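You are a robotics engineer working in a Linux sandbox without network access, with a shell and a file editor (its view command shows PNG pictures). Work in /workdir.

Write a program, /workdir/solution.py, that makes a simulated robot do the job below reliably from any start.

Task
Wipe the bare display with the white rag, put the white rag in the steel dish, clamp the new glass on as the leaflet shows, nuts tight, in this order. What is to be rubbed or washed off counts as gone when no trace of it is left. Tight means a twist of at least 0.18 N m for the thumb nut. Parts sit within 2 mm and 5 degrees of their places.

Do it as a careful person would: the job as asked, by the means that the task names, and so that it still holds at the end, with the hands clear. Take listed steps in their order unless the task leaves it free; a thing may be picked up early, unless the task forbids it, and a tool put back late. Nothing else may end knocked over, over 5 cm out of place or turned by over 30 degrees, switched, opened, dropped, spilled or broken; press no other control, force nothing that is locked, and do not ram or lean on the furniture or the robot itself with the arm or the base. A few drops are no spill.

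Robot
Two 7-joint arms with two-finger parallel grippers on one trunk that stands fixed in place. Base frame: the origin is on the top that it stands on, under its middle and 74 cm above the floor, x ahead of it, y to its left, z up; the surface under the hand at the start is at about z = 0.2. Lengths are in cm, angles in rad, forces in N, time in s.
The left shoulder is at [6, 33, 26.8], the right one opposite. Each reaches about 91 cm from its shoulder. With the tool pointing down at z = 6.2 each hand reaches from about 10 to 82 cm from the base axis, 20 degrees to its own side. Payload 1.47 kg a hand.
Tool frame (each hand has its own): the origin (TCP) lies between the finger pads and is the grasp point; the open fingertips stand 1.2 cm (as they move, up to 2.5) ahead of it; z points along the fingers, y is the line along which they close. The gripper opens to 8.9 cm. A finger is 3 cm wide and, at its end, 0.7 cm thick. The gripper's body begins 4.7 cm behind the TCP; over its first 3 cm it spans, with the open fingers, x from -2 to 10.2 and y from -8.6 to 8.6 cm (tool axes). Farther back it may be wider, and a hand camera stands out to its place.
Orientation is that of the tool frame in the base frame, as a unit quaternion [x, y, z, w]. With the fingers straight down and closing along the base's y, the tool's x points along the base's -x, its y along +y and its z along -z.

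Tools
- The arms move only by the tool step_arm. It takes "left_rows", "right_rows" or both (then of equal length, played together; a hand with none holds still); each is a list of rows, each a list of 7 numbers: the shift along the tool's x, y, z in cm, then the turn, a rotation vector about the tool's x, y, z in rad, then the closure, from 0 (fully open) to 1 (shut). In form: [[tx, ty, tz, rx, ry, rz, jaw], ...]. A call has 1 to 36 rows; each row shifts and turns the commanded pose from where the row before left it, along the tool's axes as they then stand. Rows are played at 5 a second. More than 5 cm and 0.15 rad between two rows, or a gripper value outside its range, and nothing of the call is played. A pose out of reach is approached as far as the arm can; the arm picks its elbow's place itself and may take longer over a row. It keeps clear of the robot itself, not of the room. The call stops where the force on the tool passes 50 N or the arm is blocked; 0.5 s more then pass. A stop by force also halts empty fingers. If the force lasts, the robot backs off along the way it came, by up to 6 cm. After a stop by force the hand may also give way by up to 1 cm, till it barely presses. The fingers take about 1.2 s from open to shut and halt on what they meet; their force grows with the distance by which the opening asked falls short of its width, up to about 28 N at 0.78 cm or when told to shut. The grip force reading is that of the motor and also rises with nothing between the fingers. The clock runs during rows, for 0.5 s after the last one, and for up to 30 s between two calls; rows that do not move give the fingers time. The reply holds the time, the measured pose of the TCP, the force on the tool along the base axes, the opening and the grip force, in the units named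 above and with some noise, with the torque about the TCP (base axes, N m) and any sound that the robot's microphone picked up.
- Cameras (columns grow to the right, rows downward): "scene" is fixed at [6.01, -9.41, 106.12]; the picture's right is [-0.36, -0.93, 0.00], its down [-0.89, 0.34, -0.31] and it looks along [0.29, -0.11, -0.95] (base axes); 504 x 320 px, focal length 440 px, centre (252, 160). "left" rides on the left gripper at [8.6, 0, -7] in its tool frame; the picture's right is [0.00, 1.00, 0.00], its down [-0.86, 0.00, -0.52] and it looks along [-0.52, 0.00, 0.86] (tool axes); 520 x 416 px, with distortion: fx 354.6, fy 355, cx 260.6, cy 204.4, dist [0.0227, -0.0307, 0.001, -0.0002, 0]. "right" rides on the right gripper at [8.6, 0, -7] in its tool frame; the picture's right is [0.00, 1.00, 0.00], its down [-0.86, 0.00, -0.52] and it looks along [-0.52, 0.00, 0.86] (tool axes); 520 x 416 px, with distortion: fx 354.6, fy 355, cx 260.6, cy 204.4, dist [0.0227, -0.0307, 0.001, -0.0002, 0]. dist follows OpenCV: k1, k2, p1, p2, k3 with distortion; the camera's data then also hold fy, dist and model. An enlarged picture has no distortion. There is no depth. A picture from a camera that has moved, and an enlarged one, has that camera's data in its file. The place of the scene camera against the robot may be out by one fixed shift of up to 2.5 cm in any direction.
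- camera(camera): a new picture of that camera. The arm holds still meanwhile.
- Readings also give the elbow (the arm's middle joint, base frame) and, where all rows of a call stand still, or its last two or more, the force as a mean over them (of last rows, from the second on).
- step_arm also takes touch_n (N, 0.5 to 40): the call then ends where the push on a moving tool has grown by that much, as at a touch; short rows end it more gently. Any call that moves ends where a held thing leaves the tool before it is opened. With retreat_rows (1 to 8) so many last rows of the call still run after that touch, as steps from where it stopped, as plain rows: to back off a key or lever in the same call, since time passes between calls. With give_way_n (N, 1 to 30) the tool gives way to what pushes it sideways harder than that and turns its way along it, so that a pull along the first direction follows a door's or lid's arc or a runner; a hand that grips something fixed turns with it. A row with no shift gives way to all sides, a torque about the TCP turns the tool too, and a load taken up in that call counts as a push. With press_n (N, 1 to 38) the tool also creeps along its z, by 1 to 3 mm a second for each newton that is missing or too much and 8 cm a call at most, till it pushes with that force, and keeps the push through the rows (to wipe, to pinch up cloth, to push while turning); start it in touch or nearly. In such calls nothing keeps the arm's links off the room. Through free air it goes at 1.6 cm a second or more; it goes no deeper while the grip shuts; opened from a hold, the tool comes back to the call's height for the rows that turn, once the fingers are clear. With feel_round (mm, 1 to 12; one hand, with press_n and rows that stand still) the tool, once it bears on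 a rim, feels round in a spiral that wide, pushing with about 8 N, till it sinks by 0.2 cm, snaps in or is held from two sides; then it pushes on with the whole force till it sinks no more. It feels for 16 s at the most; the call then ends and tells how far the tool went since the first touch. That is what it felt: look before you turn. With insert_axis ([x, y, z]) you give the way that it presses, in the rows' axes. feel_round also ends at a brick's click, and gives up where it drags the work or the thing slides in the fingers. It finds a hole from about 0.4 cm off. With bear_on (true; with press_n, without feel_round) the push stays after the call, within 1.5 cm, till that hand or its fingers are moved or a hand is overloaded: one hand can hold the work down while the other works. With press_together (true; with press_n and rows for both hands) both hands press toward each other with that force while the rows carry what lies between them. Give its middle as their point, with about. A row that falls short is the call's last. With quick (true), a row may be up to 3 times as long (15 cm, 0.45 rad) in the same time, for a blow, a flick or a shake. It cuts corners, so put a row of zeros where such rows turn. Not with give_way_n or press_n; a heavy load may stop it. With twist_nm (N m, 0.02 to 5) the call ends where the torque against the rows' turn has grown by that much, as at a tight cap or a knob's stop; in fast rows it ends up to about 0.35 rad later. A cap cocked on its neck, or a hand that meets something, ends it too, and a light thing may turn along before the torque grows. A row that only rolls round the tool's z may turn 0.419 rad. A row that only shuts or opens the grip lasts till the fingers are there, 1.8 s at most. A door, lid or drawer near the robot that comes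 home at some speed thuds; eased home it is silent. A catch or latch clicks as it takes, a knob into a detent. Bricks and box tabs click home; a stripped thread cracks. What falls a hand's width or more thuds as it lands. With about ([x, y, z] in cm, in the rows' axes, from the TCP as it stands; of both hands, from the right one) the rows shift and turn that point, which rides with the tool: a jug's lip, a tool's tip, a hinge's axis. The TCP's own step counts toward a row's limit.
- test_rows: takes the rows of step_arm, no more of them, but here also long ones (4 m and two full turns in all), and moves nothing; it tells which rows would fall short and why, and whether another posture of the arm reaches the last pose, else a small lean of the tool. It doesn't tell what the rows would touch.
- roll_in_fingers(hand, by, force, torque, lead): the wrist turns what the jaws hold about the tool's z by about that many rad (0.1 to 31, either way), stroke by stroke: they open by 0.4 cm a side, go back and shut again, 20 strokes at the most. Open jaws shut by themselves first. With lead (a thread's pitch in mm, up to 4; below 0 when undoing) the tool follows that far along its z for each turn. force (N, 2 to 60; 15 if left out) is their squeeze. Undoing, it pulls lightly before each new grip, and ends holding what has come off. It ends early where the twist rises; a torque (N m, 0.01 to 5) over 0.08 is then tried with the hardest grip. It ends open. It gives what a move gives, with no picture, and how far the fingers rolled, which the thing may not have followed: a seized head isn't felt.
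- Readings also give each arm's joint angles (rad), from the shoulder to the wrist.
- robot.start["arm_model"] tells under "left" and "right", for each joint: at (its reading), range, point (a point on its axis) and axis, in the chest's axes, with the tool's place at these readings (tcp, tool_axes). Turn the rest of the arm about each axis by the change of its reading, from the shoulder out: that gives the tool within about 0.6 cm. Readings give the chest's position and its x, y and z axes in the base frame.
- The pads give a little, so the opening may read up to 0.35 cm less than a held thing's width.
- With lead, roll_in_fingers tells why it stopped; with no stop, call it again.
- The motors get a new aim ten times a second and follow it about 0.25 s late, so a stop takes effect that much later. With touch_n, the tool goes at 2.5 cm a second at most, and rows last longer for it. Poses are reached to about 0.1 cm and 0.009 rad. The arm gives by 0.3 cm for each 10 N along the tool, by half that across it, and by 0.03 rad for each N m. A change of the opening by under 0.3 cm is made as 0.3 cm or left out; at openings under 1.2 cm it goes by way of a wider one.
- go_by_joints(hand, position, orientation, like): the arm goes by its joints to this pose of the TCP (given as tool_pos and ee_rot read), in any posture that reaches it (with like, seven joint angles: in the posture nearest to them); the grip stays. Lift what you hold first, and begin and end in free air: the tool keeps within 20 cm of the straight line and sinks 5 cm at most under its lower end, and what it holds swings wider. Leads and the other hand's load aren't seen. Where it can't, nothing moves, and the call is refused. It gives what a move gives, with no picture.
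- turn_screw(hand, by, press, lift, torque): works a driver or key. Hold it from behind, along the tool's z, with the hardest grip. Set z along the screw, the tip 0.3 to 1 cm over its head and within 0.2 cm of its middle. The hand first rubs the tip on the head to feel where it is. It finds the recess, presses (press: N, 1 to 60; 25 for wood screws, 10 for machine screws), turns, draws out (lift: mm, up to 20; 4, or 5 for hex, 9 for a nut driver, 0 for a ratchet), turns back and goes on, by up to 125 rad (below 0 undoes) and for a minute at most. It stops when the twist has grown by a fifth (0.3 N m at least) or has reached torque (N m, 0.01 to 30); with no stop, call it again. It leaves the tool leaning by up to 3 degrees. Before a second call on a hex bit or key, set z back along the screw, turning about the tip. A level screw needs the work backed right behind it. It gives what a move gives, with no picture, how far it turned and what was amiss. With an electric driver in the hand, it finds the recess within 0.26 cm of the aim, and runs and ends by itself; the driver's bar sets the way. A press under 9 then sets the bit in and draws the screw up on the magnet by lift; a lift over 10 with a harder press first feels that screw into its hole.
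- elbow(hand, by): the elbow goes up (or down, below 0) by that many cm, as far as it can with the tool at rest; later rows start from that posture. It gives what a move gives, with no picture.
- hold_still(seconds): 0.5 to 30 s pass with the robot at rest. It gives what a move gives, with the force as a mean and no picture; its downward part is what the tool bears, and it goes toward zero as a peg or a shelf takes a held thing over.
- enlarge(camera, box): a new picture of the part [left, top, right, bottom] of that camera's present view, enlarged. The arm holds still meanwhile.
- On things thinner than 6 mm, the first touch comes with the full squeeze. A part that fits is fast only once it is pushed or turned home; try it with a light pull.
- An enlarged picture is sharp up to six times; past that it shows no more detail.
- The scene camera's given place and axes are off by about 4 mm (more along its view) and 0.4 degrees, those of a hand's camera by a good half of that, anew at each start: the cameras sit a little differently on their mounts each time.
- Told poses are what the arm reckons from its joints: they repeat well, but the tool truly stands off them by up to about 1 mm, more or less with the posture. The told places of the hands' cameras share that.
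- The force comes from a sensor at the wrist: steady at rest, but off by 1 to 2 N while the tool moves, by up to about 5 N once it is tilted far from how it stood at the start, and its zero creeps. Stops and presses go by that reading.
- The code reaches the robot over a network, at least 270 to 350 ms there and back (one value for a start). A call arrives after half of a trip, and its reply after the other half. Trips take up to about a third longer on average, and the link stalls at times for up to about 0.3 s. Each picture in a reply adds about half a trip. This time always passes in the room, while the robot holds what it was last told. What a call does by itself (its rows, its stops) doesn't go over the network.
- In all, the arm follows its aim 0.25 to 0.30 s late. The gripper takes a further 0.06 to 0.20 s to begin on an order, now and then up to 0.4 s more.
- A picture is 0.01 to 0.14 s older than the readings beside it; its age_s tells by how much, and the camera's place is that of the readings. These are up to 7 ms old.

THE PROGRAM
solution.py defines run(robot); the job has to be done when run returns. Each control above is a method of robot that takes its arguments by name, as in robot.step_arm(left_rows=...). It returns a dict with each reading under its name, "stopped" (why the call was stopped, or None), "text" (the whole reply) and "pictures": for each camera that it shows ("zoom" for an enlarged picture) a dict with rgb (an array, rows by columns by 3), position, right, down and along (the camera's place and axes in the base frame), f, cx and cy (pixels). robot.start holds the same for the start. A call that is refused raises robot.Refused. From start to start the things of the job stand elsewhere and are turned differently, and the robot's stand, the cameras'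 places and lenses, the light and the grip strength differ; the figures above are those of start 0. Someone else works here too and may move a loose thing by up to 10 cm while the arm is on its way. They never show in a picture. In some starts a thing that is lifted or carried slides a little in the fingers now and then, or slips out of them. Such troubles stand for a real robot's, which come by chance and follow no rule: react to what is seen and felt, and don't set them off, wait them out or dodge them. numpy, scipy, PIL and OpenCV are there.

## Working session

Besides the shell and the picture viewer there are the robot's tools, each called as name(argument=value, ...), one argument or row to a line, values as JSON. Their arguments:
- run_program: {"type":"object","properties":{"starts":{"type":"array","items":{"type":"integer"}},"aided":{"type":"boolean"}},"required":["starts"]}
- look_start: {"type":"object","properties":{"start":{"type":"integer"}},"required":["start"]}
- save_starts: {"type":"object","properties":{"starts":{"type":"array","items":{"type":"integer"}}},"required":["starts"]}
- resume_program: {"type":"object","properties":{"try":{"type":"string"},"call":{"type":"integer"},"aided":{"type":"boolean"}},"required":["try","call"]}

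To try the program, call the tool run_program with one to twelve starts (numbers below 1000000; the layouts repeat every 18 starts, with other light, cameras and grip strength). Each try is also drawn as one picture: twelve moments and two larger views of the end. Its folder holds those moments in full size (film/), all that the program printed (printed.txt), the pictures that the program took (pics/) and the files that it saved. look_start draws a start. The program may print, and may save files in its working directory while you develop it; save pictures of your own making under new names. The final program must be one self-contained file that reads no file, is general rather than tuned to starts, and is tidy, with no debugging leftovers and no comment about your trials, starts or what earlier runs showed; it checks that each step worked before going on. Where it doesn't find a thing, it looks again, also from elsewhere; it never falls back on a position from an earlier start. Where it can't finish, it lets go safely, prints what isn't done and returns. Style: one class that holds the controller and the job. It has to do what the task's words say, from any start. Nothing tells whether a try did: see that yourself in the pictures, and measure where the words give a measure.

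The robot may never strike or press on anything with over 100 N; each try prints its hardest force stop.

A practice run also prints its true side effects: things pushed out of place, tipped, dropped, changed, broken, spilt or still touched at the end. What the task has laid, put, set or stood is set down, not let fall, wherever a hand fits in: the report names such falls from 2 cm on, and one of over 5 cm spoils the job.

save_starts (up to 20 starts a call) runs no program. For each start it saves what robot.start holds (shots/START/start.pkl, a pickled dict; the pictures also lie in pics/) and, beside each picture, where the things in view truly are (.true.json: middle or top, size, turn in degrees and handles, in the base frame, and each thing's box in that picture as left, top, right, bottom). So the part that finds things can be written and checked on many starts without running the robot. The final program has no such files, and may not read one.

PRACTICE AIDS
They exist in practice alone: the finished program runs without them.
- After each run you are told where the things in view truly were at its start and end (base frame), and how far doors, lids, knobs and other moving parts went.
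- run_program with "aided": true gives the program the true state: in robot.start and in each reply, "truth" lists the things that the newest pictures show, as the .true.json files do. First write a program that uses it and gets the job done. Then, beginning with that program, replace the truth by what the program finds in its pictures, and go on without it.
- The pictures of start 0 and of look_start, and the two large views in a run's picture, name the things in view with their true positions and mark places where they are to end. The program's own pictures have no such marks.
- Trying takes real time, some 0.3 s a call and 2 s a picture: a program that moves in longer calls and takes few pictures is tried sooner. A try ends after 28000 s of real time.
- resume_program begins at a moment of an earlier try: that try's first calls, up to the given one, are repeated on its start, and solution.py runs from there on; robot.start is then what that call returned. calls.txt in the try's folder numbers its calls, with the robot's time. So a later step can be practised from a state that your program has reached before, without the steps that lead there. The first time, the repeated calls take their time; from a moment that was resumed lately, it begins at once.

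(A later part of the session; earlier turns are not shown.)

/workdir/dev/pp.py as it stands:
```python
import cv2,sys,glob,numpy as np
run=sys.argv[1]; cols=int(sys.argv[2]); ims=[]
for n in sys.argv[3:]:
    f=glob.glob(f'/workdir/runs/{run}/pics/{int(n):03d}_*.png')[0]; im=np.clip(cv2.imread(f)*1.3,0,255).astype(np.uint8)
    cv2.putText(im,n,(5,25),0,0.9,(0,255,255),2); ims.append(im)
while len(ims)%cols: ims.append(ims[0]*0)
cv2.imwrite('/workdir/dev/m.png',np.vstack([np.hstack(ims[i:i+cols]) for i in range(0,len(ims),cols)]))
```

```bash
cd /workdir; cat src/g_job.py
```

```text
    # ------------------------------------------------------------------ the job

    def over_face(self, arm, display, ahead, aside):
        """With the rag in the hand, go to where the camera sees the display's whole face."""
        poses = [at_height(self.lying(display), 21.0) @ pointing_down(0, 0, 0, turn) @ frame((ahead - 2.2, aside, 0))
                 for turn in (0.0, np.pi)]
        self.go(arm, max(poses, key=lambda pose: min(self.room_at(arm, pose, 1.0), 3.0)
                         - 0.2 * abs(wrap(heading_of(pose) - heading_of(self.aim[arm[0]])))))

    def inspect_face(self, display, ahead=0.0, aside=0.0):
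        """Take the rag to the display and look at its face from two sides; returns the arm and the face."""
        for _ in range(5):
            arm = self.fetch(self.all_of(RAG)[0], self.turned(DISPLAY, lifted(self.lying(display), DISPLAY.size[2])))
            views, before = [], display.pose
            for side in (5.5, -5.5):
                self.over_face(arm, display, ahead, aside + side)
                views.append(self.look(arm[0]))
            shown = [find_edges(view, DISPLAY, before, 0.1).seen.mean() for view in views]
            clearer, other = views if shown[0] > shown[1] + 0.1 else views[::-1]
            if self.still_there(display, clearer) and refound(other, DISPLAY, before).support > 0.5:
                return arm, face_of(views, display.pose)
        raise RuntimeError("the display could not be seen well")

    def wipe_display(self):
        """Wipe at least three times, and once more after the last trace of the smear has gone.

        The viewpoints shift from round to round, so that the lamps' reflections are not taken for smear.
        """
        display = self.all_of(DISPLAY)[0]
        arm, face = self.inspect_face(display)
        self.smear = face if self.smear is None else self.smear
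        faces, clean = [], []
        for count, shift in enumerate(2 * ((1.0, 2.0), (2.0, -2.0), (0.0, 0.0))):
            self.rub(arm, lifted(self.lying(display), DISPLAY.size[2]), count % 2)
            arm, face = self.inspect_face(display, *shift)
            faces.append(face)
            clean.append(smear_left(self.smear, np.min(faces, 0)) < 0.1)
            if count >= 2 and all(clean[-2:]):
                break
        if not clean[-1]:
            self.undone.append("wiping the last trace off the display")

    def rub(self, arm, face, reverse):
        """One round of zigzag strokes over the face, from its middle to either end."""
        hand, bare = arm[0], face[2, 3] + fingertip(self.width(arm[0]))
        poses = [at_height(face, HOVER) @ pointing_down(0, 0, 0, np.pi * turn) for turn in (reverse, 1 - reverse)]
        self.go(arm, max(poses, key=lambda pose: min(self.room_at(arm, at_height(pose, bare), 1.0), 4.0)))
        if not self.lower(hand, bare + 0.15, step=0.3, force=2.5):
            raise RuntimeError("too little of the rag stands out of the fingers")
        stops = [(0.0, 0.0)]
        for end in (1, -1):
            stops += [(end * along, across) for along in (1.6, 3.2, 3.2) for across in (1.7, -1.7)] + [(0.0, 0.0)]
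        rows = [row for a, b in zip(stops, stops[1:]) for row in self.rows(hand, level(*a, 0), level(*b, 0), 0.9)]
        for first in range(0, len(rows), 24):
            stopped = self.call("step_arm", **{hand + "_rows": rows[first:first + 24]}, press_n=4)["stopped"]
            self.aim[hand] = self.tool(hand)
            if stopped or self.tool(hand)[2, 3] < bare - 0.1:
                raise RuntimeError("the rag did not glide over the display")
        self.rise(hand)

    def stow_rag(self):
        """Lay the rag into the dish, the fingers opening along it."""
        rag, dish = self.all_of(RAG)[0], self.all_of(DISH)[0]
        for _ in range(5):
            floors = self.turned(DISH, self.lying(dish) @ level(0, 0, 0.4, np.pi / 2))
            arm = self.fetch(rag, floors)
            hand, best = arm[0], self.best_goal(arm, rag, floors)[0]
            self.go(arm, at_height(floors[best] @ inverse(rag.in_hand), 18.0) @ frame((-1.5, 0, 0)))
            if self.still_there(dish, self.look(hand)):
                break
        else:
            raise RuntimeError("the dish could not be seen well")
        self.go(arm, pointing_down(*dish.pose[:2, 3], HOVER, heading_of(self.aim[hand])))
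        self.lower(hand, floors[0][2, 3] + fingertip(self.width(hand)) + 0.3, step=0.3, force=2.5)
        self.release(hand, 6.0)
        self.slide(hand, lifted(self.aim[hand], 4.0))
        view = self.look(hand)
        if not self.note(rag, sightings([view], RAG, rag.pose, 8.0)):
            self.search(rag)
        self.still_there(dish, view)
        if np.any(np.abs(inverse(dish.pose) @ rag.pose)[:2, 3] > (3.0, 2.5)):
            raise RuntimeError("the rag does not lie in the dish")

    def place_on_jig(self, thing, along, turns):
        """Put a part into its place on the jig's axis, with one of these turns."""
        def goals(hand):
            return [self.jig[hand] @ level(along, 0, thing.kind.seat, turn) for turn in turns]

        arm = self.fetch(thing, goals("right"))
        goal = goals(arm[0])[self.best_goal(arm, thing, goals(arm[0]))[0]]
        self.insert(arm, goal)
        self.release(arm[0])
        if not self.sits_at(thing, arm[0], goal):
            thing.upset = True
            raise RuntimeError(f"the {thing.kind.name} does not sit in its place")
        thing.pose = goal

    def turn_nut(self, nut, along, turns=None):
        """Run a nut down its stud by so many turns or, without a number, till it is tight; returns the hand."""
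        options = [(self.room_at(arm, pose, 4.0), arm, pose) for arm in ARMS for turn in np.arange(8) * np.pi / 4
                   for pose in [self.jig[arm[0]] @ pointing_down(along, 0, HOVER, turn)]]
        _, arm, pose = max(options, key=lambda option: min(option[0], 6.0) - 0.5 * ARMS.index(option[1]))
        hand = arm[0]
        self.park("left" if hand == "right" else "right")
        self.rise(hand)
        self.grip(hand, NUT.held + 1.2)
        self.go(arm, pose)
        if self.lower(hand, nut.pose[2, 3] + NUT.bite + fingertip(NUT.held), step=0.3):
            raise RuntimeError("the fingers met something at the nut")
        left, tight = 2 * np.pi * (turns or 9), False
        while left > 0.5 and not tight:
            reply = self.call("roll_in_fingers", hand=hand, by=min(left, 31.0), lead=STUD.pitch_mm,
                              torque=TIGHT_NUT.torque)
            self.aim[hand], self.opening[hand] = self.tool(hand), self.width(hand)
            stopped = reply["stopped"] or ""
            twists = re.findall(r"about ([\d.]+) N m", stopped)
            tight = "torque" in stopped or any(float(twist) >= TIGHT_NUT.enough for twist in twists)
            if stopped and not tight:
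                raise RuntimeError(f"the nut could not be turned: {stopped}")
            rolled = abs(reply["fingers rolled"])
            left -= max(rolled, 1.0)
            sunk = rolled / (2 * np.pi) * STUD.pitch_mm / 10
            nut.pose = at_height(nut.pose, max(TIGHT_NUT.seat, nut.pose[2, 3] - sunk))
        self.rise(hand)
        if turns is None and not tight:
            raise RuntimeError("the nut does not come tight")
        return hand

    def secure_nut(self, nut, along):
        """Tighten a nut and see that it has come down onto its washer."""
        hand = self.turn_nut(nut, along)
        if not self.sits_at(nut, hand, self.jig[hand] @ level(along, 0, TIGHT_NUT.seat)):
            raise RuntimeError("the nut has not come down onto its washer")

    def recover(self):
        """After a mishap: set down what the hands hold and draw them up."""
        for hand in HANDS:
            if self.load[hand] is None and self.tool(hand)[2, 3] < HOVER - 0.5:
                self.grip(hand, min(self.width(hand) + 0.4, FULL_OPENING))
            self.rise(hand)
            if self.load[hand] is not None:
                self.put_aside((hand, self.style(hand)))

    def persist(self, step, *arguments):
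        """Do a step, starting it afresh after a mishap. Returns whether it got done."""
        self.blocked = []
        for attempt in range(8):
            try:
                if attempt:
                    self.recover()
                step(*arguments)
                return True
            except (RuntimeError, ValueError, cv2.error, self.robot.Refused) as mishap:
                print(f"Mishap: {mishap}.")
        return False

    def steps(self):
        """The job, as (what is to be done, method, arguments)."""
        yield "finding the things", self.survey
        for arm in ARMS[:2]:
            yield "measuring the jig", self.measure_jig, arm
        yield "wiping the display", self.wipe_display
        yield "putting the rag into the dish", self.stow_rag
        either_way, any_way = (0.0, np.pi), np.pi / 4 * np.array([0, 4, 2, 6, 1, 3, 5, 7])
        for kind, along, turns in ((GUIDE, -GUIDE_ALONG, [0.0]), (DISPLAY, 0, [np.pi]), (GLASS, 0, either_way),
                                   (PAD, 0, either_way), (PLATE, 0, either_way)):
            yield f"placing the {kind.name}", self.place_on_jig, self.all_of(kind)[0], along, turns
        studs = (-STUD.along, STUD.along)
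        for kind in (WASHER, NUT):
            pair = sorted(self.all_of(kind), key=lambda thing: (inverse(self.jig["right"]) @ thing.pose)[0, 3])
            for thing, along in zip(pair, studs):
                yield f"placing a {kind.name}", self.place_on_jig, thing, along, any_way
        yield "running the first nut down", self.turn_nut, pair[0], studs[0], 5
        yield "running the second nut down", self.turn_nut, pair[1], studs[1]
        for nut, along in zip(pair, studs):
            yield "tightening the nuts", self.secure_nut, nut, along

    def run(self):
        """Do the steps in their order as far as they succeed, then clear the hands and report."""
        for what, *step in self.steps():
            if not self.persist(*step):
                self.undone.append(what + ", and all that follows")
                break
        self.persist(self.recover)
        for hand in HANDS:
            self.persist(self.park, hand)
        print(f"Not done: {'; '.join(self.undone)}." if self.undone else "The job is done.")


def run(robot):
    Job(robot).run()
```

```bash
cd /workdir; cat src/b_parts.py; wc -l runs/045_start612/calls.txt; awk 'NR>150' runs/045_start612/calls.txt | cut -c1-170 | head -170
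```

```text
# ---------------------------------------------------------------------- the parts


def slab(length, width, radius=0.0, x=0.0):
    """The corners of a rounded rectangle, anticlockwise."""
    corners = []
    for quarter, (sx, sy) in enumerate(((1, 1), (-1, 1), (-1, -1), (1, -1))):
        for angle in (quarter + np.linspace(0, 1, 5 if radius else 1)) * np.pi / 2:
            corners.append((x + sx * (length / 2 - radius) + radius * np.cos(angle),
                            sy * (width / 2 - radius) + radius * np.sin(angle)))
    return np.array(corners)


def disc(diameter, x=0.0, y=0.0, sides=32):
    angles = np.arange(sides) * 2 * np.pi / sides
    return np.c_[np.cos(angles), np.sin(angles)] * diameter / 2 / np.cos(np.pi / sides) + (x, y)


def bore(diameter, x=0.0, y=0.0):
    return disc(diameter, x, y, 16)[::-1]


def edge_points(polygons, z):
    """Points on polygons at height z, each with the direction that leads out of its polygon."""
    points, normals = [], []
    for corners in polygons:
        for start, side in zip(corners, np.roll(corners, -1, 0) - corners):
            length = np.linalg.norm(side)
            count = int(np.ceil(length / 0.4))
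            points += [(*(start + side * (step + 0.5) / count), z) for step in range(count)]
            normals += [(side[1] / length, -side[0] / length, 0.0)] * count
    return np.reshape(points, (-1, 3)), np.reshape(normals, (-1, 3))


def make_faces(outline, height, wall, marks=(), collar=()):
    """A thing's edges on its top and on its underside, where a collar may stand out."""
    faces = []
    for rim, end, faint in ((height, height, ()), (height - wall, 0.0, collar)):
        parts = [edge_points([outline], rim), edge_points(marks, end), edge_points(faint, end)]
        part = np.repeat(range(3), [len(points) for points, _ in parts])
        points, normals = (np.concatenate(column) for column in zip(*parts))
        faces.append(Record(points=points, normals=normals, rim=part == 0, faint=part == 2, z=rim))
    return faces


def make_kind(name, colour, outline, height, marks=(), wall=None, collar=(), **more):
    """What is known of one kind of thing.

    To see it: marks, further edges on its faces; wall, how far down its sides reach; patches, the colours
    and shapes by which it is found; channels, the mixes of red, green and blue that show its edges;
    period, the turn after which it looks the same (0 if it is round); rests, the height at which it lies;
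    falls, the turns in which it can come to rest after a fall; sure, the merit from which a sighting counts;
    borne and shown, the shares of its edges that must show after a fall and in its seat; edgewise, the patch
    as which it shows when it stands on edge; squeezed, its other shape in the fingers.
    To handle it: solids, what the fingers must keep clear of; held, its width between them; squeeze, how much
    further they are told to shut; bite, how far over its underside their tips stay; offsets, how far off its
    middle it may be taken, the best first; entry, the height at which it meets the jig; home, the height
    under which it has gone in; seat, the height at which it ends.
    """
    size, wall = (*np.ptp(outline, axis=0), height), height if wall is None else wall
    kind = Record(name=name, size=size, wall=wall, faces=make_faces(outline, height, wall, marks, collar),
                  middle=frame((0, 0, height - wall / 2)), patches=[(colour, [outline, *marks])],
                  channels=np.eye(3), period=np.pi, rests=MAT, falls=(), sure=1.4, borne=0.72, shown=0.5,
                  edgewise=None, squeezed=None, soft=False, solids=[(outline, height)], held=size[1], squeeze=0.6,
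                  offsets=(0.0, 1.3, -1.3, 2.6, -2.6))
    vars(kind).update(more)
    return kind


PHONE = slab(12.4, 5.7, 0.6)
TAB = slab(0.6, 3.04, x=-5.77)
FORK = np.array([(-1.62, -3.4), (1.62, -3.4), (1.62, -2.88), (0.26, -2.88),
                 (0.26, 2.88), (1.62, 2.88), (1.62, 3.4), (-1.62, 3.4)])
ON_RIM = [(x, y, 0) for x, y in disc(np.pi, sides=8) * np.cos(np.pi / 8)]

BED = make_kind("jig", "red", slab(11.2, 4.6), 0.4, wall=0.0, rests=JIG_TOP, channels=np.array([[1.0], [-1], [0]]))
RAG, SPREAD_RAG = (make_kind("rag", "cloth", disc(width), height, period=0, bite=bite, soft=True, sure=1.1,
                             held=0.95, squeeze=0.95, offsets=offsets)
                   for width, height, bite, offsets in ((5.4, 2.2, 0.6, (0.0,)), (4.2, 1.0, 0.03, (0.0, 1.2, -1.2))))
DISH = make_kind("dish", "grey", slab(12.5, 10.0, 1.3), 2.2, sure=1.1, borne=0.45,
                 solids=[(slab(12.5, 10.0), 0.4)] + [(slab(12.5, 0.8) + (0, y), 2.2) for y in (-4.6, 4.6)]
                 + [(slab(0.8, 10.0, x=x), 2.2) for x in (-5.85, 5.85)])
GUIDE = make_kind("end guide", "blue", FORK, 1.2, [bore(0.55, -0.69, y) for y in (-2, 2)], period=2 * np.pi,
                  falls=[(0, np.pi / 2, 0), (0, -np.pi / 2, 0)], sure=1.2, shown=0.7, bite=0.3, offsets=(0.0,),
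                  entry=2.6, home=1.8, seat=JIG_TOP)
DISPLAY = make_kind("display", "black", PHONE, 0.3, [TAB], patches=[("black", [PHONE]), ("orange", [TAB])],
                    period=2 * np.pi, rests=1.3, sure=1.05, shown=0.65, bite=-0.18, entry=2.6, home=2.05, seat=1.8)
GLASS = make_kind("glass", "white", PHONE, 0.2, [slab(10.4, 5.08)[::-1]], rests=1.3, shown=0.75, bite=-0.27,
                  entry=2.6, home=2.47, seat=2.1)
PAD = make_kind("pad", "red", slab(12.2, 5.5, 0.6), 0.75, borne=0.6, shown=0.75, bite=0.15,
                entry=2.6, home=2.38, seat=2.27, squeezed=make_kind("pad", "red", slab(12.2, 5.35, 0.6), 0.75))
PLATE = make_kind("pressure plate", "dark", slab(22.0, 5.0), 0.8, [bore(0.74, x) for x in (-STUD.along, STUD.along)],
                  sure=1.2, borne=0.55, shown=0.45, squeeze=0.9, bite=0.15,
                  offsets=(2.4, -2.4, 4.0, -4.0, 5.5, -5.5, 7.0, -7.0), entry=STUD.tip, home=3.2, seat=2.9)
WASHER = make_kind("washer", "white", disc(2.0), 0.5, [bore(0.67)], period=0, falls=ON_RIM, sure=1.35, bite=0.0,
                   edgewise=("grey", [disc(1.4)]), offsets=(0.0, 0.7, -0.7), entry=STUD.tip, home=4.1, seat=3.7)
NUT = make_kind("nut", "brass", disc(2.74), 1.4, [bore(0.62)], wall=0.9, collar=[disc(1.4, sides=16)], period=0,
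                falls=[(np.pi, 0, 0), *ON_RIM], sure=1.1, borne=0.3, held=2.7, bite=0.3, offsets=(0.0, 0.7, -0.7),
                entry=STUD.tip, home=5.2, seat=4.8)
280 runs/045_start612/calls.txt
151 328.9 s step_arm
152 329.2 s camera
153 330.6 s step_arm
154 332.6 s step_arm
155 342.5 s step_arm
156 344.0 s step_arm
157 345.4 s step_arm
158 345.8 s camera
159 347.3 s step_arm
160 349.1 s go_by_joints
161 351.1 s go_by_joints
162 351.4 s camera
163 352.8 s step_arm
164 355.9 s step_arm
165 358.3 s step_arm
166 360.0 s step_arm
167 361.8 s step_arm
168 362.1 s camera
169 365.1 s go_by_joints
170 366.5 s step_arm
171 366.8 s camera
172 368.5 s step_arm
173 372.6 s step_arm
174 376.4 s step_arm
175 377.6 s step_arm
176 379.1 s step_arm
177 379.4 s camera
178 381.4 s step_arm
179 383.4 s go_by_joints
180 385.4 s go_by_joints
181 385.8 s camera
182 387.1 s step_arm
183 390.1 s step_arm
184 392.9 s step_arm
185 393.9 s step_arm
186 395.9 s step_arm
187 397.6 s step_arm
188 397.9 s camera
189 401.1 s go_by_joints
190 403.6 s go_by_joints
191 405.1 s step_arm
192 405.4 s camera
193 407.0 s step_arm
194 410.9 s step_arm
195 412.1 s step_arm
196 413.4 s step_arm
197 413.7 s camera
198 415.7 s step_arm
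199 417.6 s go_by_joints
200 417.9 s camera
201 419.1 s step_arm
202 422.2 s step_arm
203 424.9 s step_arm
204 426.0 s step_arm
205 428.0 s step_arm
206 429.6 s step_arm
207 429.9 s camera
208 432.7 s go_by_joints
209 434.2 s step_arm
210 434.5 s camera
211 435.9 s step_arm
212 439.8 s step_arm
213 441.2 s step_arm
214 442.5 s step_arm
215 442.8 s camera
216 444.7 s step_arm
217 446.9 s go_by_joints
218 447.3 s camera
219 448.6 s step_arm
220 451.2 s step_arm
221 454.3 s step_arm
222 456.4 s step_arm
223 458.1 s step_arm
224 458.4 s camera
225 461.3 s go_by_joints
226 462.6 s step_arm
227 462.9 s camera
228 464.5 s step_arm
229 467.1 s step_arm
230 468.6 s step_arm
231 469.9 s step_arm
232 470.2 s camera
233 472.1 s step_arm
234 475.0 s go_by_joints
235 477.9 s go_by_joints
236 478.2 s camera
237 479.5 s step_arm
238 482.2 s step_arm
239 485.2 s step_arm
240 487.2 s step_arm
241 488.9 s step_arm
242 489.2 s camera
243 491.7 s go_by_joints
244 493.8 s go_by_joints
245 495.0 s step_arm
246 495.4 s camera
247 496.8 s step_arm
248 499.3 s step_arm
249 500.8 s step_arm
250 502.0 s step_arm
251 502.3 s camera
252 503.6 s step_arm
253 505.8 s go_by_joints
254 508.2 s step_arm
255 572.8 s roll_in_fingers
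256 633.8 s roll_in_fingers
257 635.1 s step_arm
258 636.7 s step_arm
259 639.0 s go_by_joints
260 641.4 s step_arm
261 705.4 s roll_in_fingers
262 767.6 s roll_in_fingers
263 813.1 s roll_in_fingers
264 814.4 s step_arm
265 815.4 s step_arm
266 817.8 s go_by_joints
267 821.4 s step_arm
268 859.6 s roll_in_fingers
269 860.8 s step_arm
270 861.1 s camera
271 863.0 s step_arm
272 864.6 s go_by_joints
273 866.0 s go_by_joints
274 868.8 s step_arm
275 882.5 s roll_in_fingers
276 883.7 s step_arm
277 884.0 s camera
278 886.4 s go_by_joints
279 888.4 s go_by_joints
280 889.9 s go_by_joints
```

```bash
cd /workdir; cat src/f_handle.py
```

```text
    # ------------------------------------------------------------------ handling

    def fetch(self, thing, goals):
        """Get a thing into a hand that can take it to one of the goals; returns that arm."""
        for _ in range(10):
            arm = next(((hand, self.style(hand)) for hand in HANDS if self.load[hand] is thing), None)
            if arm is not None:
                if self.best_goal(arm, thing, goals)[1] > 0:
                    return arm
                self.put_aside(arm, goals)
            if thing.upset:
                self.search(thing)
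            plan = self.plan_righting(thing) if self.toppled(thing) else self.plan_fetch(thing, goals)
            hemmed_in = plan is None or (plan.merit < -2 and thing.failed)
            pull = self.plan_pull(thing) if hemmed_in and not thing.kind.soft else None
            if pull is not None:
                self.pull_clear(thing, pull)
            elif plan is None:
                thing.upset, thing.failed = True, []
                raise RuntimeError(f"the {thing.kind.name} is out of reach")
            elif self.toppled(thing):
                self.set_upright(thing, plan)
            else:
                self.pick_up(thing, plan, goals)
        raise RuntimeError(f"the {thing.kind.name} could not be taken up")

    def pick_up(self, thing, plan, goals):
        """Carry out a plan to take a thing, unless a look from above shows that it has been moved."""
        hand = plan.arm[0]
        self.approach(plan)
        if self.still_there(thing, self.look(hand)):
            self.approach(plan)
            self.take(thing, plan)
            if not thing.kind.soft:
                self.check_hold(hand)
            if plan.relay:
                self.put_aside(plan.arm, goals)
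        else:
            thing.failed, thing.misses = [], 0

    def set_upright(self, thing, plan):
        """Take a toppled thing, swing it by up to nearly a quarter turn and set it down."""
        self.approach(plan)
        self.take(thing, plan)
        thing.upset = True
        self.go(plan.arm, at_height(plan.goal @ inverse(thing.in_hand), HOVER))
        self.set_down(plan.arm[0])

    def pull_clear(self, thing, plan):
        """Draw a thing that the fingers cannot get at toward the open."""
        hand, thing.upset, thing.failed = plan.arm[0], True, []
        self.approach(plan)
        if self.lower(hand, plan.pose[2, 3] + 1.5, step=0.5) or not self.lower(hand, plan.pose[2, 3] - 1.0, force=2.5):
            raise RuntimeError(f"the fingertips did not meet the top of the {thing.kind.name}")
        rows = self.rows(hand, self.aim[hand], plan.shift @ self.aim[hand], 0.4)
        self.call("step_arm", **{hand + "_rows": rows}, press_n=3)
        self.aim[hand], thing.pose = self.tool(hand), plan.shift @ thing.pose
        self.rise(hand)

    def approach(self, plan):
        """Hover over a planned grasp with the fingers open for it."""
        hand = plan.arm[0]
        if self.opening[hand] != plan.opening:
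            self.rise(hand)
            self.grip(hand, plan.opening)
        self.go(plan.arm, at_height(plan.pose, HOVER))

    def take(self, thing, plan):
        """Grip a thing that lies under the hand and lift it."""
        hand, kind = plan.arm[0], thing.kind
        base = self.lying(thing)
        pose = base @ plan.grasp
        swing = fingertip(kind.held) - fingertip(plan.opening)
        self.slide(hand, at_height(pose, HOVER - 0.5))
        touched = (self.lower(hand, pose[2, 3] + kind.size[2] + 0.8, step=0.5)
                   or self.lower(hand, pose[2, 3] - plan.feel * (swing + 0.5)))
        if touched or self.tool(hand)[2, 3] > pose[2, 3] + 0.3:
            highest = pose[2, 3] + plan.spare + (1.0 if kind.soft else 0.15)
            pose = lifted(self.aim[hand], swing - 0.05)
            if pose[2, 3] > highest:
                thing.failed.append(plan.grasp)
                thing.upset = True
                raise RuntimeError(f"the fingers met something at the {kind.name}")
        if touched or plan.feel:
            self.slide(hand, pose)
        width = self.grip(hand, kind.held - kind.squeeze)
        thinner, thicker = (0.6, 2.0) if kind.soft else (0.4, 0.3)
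        if not kind.held - thinner < width < kind.held + thicker:
            thing.failed.append(plan.grasp)
            thing.upset, thing.misses = True, thing.misses + (width < kind.held)
            self.grip(hand, plan.opening)
            raise RuntimeError(f"the fingers did not close on the {kind.name}")
        thing.in_hand, thing.examined, self.load[hand] = plan.in_hand, False, thing
        thing.failed, thing.misses = [], 0
        thing.origin = base if thing.origin is None else thing.origin
        self.rise(hand)

    def check_hold(self, hand):
        """See how the load sits in the fingers; returns its pose. One that hangs askew is a mishap."""
        thing, view = self.load[hand], self.look(hand)
        seen = held_pose(view, thing.kind.squeezed or thing.kind, view.tool @ thing.in_hand)
        if seen.support < 0.45:
            raise RuntimeError(f"the {thing.kind.name} does not sit well in the fingers")
        upright = view.tool @ inverse(flat(view.tool) @ frame(turn=(np.pi, 0, 0)))
        lean = tilt_of(inverse(view.tool) @ seen.pose)
        if lean < min(0.04, 0.25 / thing.kind.size[0]):
            seen.pose = frame(seen.pose[:3, 3], turn_of(upright @ flat(seen.pose)))
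        thing.in_hand = inverse(view.tool) @ seen.pose
        if lean > 0.1:
            raise RuntimeError(f"the {thing.kind.name} hangs askew in the fingers")
        return seen.pose

    def release(self, hand, opening=None):
        """Open the fingers, note where the load stays, and draw the hand up."""
        thing, self.load[hand] = self.load[hand], None
        thing.pose = flat(self.tool(hand) @ thing.in_hand)
        self.grip(hand, min(opening or thing.kind.size[1] + 1.0, FULL_OPENING))
        self.rise(hand)

    def set_down(self, hand):
        """Lower the load till it is borne, and let go."""
        thing = self.load[hand]
        ground = self.aim[hand][2, 3] - (self.aim[hand] @ thing.in_hand)[2, 3]
        if not self.lower(hand, ground + 3.0, step=0.4):
            self.lower(hand, min(ground, fingertip(self.width(hand))) - 0.4)
        self.release(hand)
        thing.pose = at_height(thing.pose, max(MAT, thing.pose[2, 3] - (0.0 if thing.pose[2, 3] > 1.0 else 1.0)))

    def put_aside(self, arm, goals=None):
        """Set the load down out of the way; if goals are given, where it can be taken to one of them."""
        hand, thing = arm[0], self.load[arm[0]]
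        flip = frame(turn=(np.pi, 0, 0))
        upright = Record(kind=thing.kind, in_hand=flip @ flat(flip @ thing.in_hand))
        for spot in self.spots_for(thing, self.jig["right"] @ level(0, -6, 0) if goals else self.tool(hand), goals):
            poses = self.turned(thing.kind, spot)
            best, room = self.best_goal(arm, upright, poses)
            if room > 0.5 and self.travel(arm, at_height(poses[best] @ inverse(upright.in_hand), HOVER)):
                break
        self.set_down(hand)

    def insert(self, arm, goal):
        """Lower the load into its place on the jig, feeling for the way in if it bears on a rim."""
        hand, thing = arm[0], self.load[arm[0]]
        kind = thing.kind

        def seated():
            pose = self.tool(hand) @ thing.in_hand
            return pose[2, 3] < kind.home and apart(pose, goal) < 0.45

        self.go(arm, at_height(goal @ inverse(thing.in_hand), HOVER))
        above = at_height(goal, kind.entry + 0.5)
        for _ in range(3):
            self.slide(hand, above @ inverse(thing.in_hand), step=0.5, touch_n=5)
            for _ in range(3):
                pose = self.check_hold(hand)
                self.slide(hand, above @ inverse(pose) @ self.aim[hand], step=0.5, touch_n=5)
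                if np.linalg.norm(pose[:3, 3] - above[:3, 3]) < 0.5:
                    break
            self.lower(hand, self.aim[hand][2, 3] - (above[2, 3] - kind.seat) - 0.5)
            if not seated():
                still = self.rows(hand, self.aim[hand], self.aim[hand], 1.0) * 3
                self.call("step_arm", **{hand + "_rows": still}, press_n=8, feel_round=3)
                self.aim[hand] = self.tool(hand)
            if seated():
                return
            self.slide(hand, lifted(self.aim[hand], above[2, 3] - (self.tool(hand) @ thing.in_hand)[2, 3]))
        raise RuntimeError(f"the {kind.name} does not go into its place")

    def sits_at(self, thing, hand, goal):
        """Whether a picture from where the hand is shows the thing in its place."""
        kind = thing.kind
        seen = seating(self.look(hand), kind, goal)
        off = inverse(goal) @ seen.pose
        if seen.support < kind.shown:
            return False
        thing.pose = seen.pose
        return np.hypot(*off[:2, 3]) < 0.25 and abs(off[2, 3]) < 0.35 and tilt_of(off) * kind.size[0] < 0.45
```

```bash
cd /workdir/dev; python3 pp.py 045_start612 3 177 188 197 215 251 277; ls; cat build.sh
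```

```text
F_504.npy
F_508.npy
__pycache__
a.txt
b.txt
base.py
build.sh
cal0.npy
cs.py
e1.py
e2.py
e3.py
e4.py
e43.py
e44.py
e5.py
e6.py
e7.py
e8.py
ed.py
exp_mech.py
f1.py
f2.py
f3.py
f4.py
faces.pk
g1.py
g2.py
g3.py
g3a.txt
g3b.txt
g4.py
g5.py
g6.py
g7.py
h0.pk
h1.pk
h1.py
harness.py
j1.py
j2.py
j3.py
j4.py
job.py
job_old.py
kin.py
lg.sh
m.png
m1.py
m10.py
m11.py
m12.py
m13.py
m14.py
m15.py
m16.py
m17.py
m18.py
m19.py
m2.png
m2.py
m3.py
m4.py
m5.py
m6.py
m7.py
m8.py
m9.py
mont.py
nuts.pkl
off.py
p1.py
p2.py
p3.py
p4.py
p5.py
p6.py
p7.py
pp.py
resume.py
s1.py
s2.py
s3.py
s4.py
s5.py
show.py
sm.py
src_v1
src_v2
src_v3
src_v4
src_v5
src_v6
src_v7
st.sh
t1.py
t2.py
t3.py
tk.py
v1.py
v10.py
v11.py
v2.py
v3.py
v4.py
v5.py
v6.py
v7.py
v8.py
v9.py
vis.py
w1.py
w2.py
w3.py
w4.py
w5.py
w6.py
w7.py
x1.py
# build.sh [final | dev ["steps to skip"] ["{drops}"] | resume STATEFILE ["skip"] ["{drops}"]]
cd /workdir; cat src/*.py > dev/job.py
base() { cat dev/job.py; echo; echo "import sys,pickle,time,os; J=Record()"; sed -e '1,3d' -e 's/a,b,c=J.sightings,J.held_pose,J.fit/G=globals(); a,b,c=G["sightings"],G["held_pose"],G["fit"]/' -e 's/J.sightings,J.held_pose,J.fit=sightings,held_pose,fit/G.update(sightings=sightings,held_pose=held_pose,fit=fit)/' dev/harness.py; }
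case "$1" in
 final) cp dev/job.py solution.py;;
 dev) { base; echo "def run(robot):"; echo "    j=make(robot); j.skip=\"$2\".split(); j.drops=dict($3)"; echo "    j.run()"; } > solution.py;;
 resume) { base; python3 dev/resume.py "$2" "$3" "$4"; } > solution.py;;
esac
python3 -c "import ast;ast.parse(open('/workdir/solution.py').read())"Traceback (most recent call last):
  File "/workdir/dev/pp.py", line 4, in <module>
    f=glob.glob(f'/workdir/runs/{run}/pics/{int(n):03d}_*.png')[0]; im=np.clip(cv2.imread(f)*1.3,0,255).astype(np.uint8)
      ~~~~~~~~~~~~~~~~~~~~~~~~~~~~~~~~~~~~~~~~~~~~~~~~~~~~~~~~~^^^
IndexError: list index out of range
```

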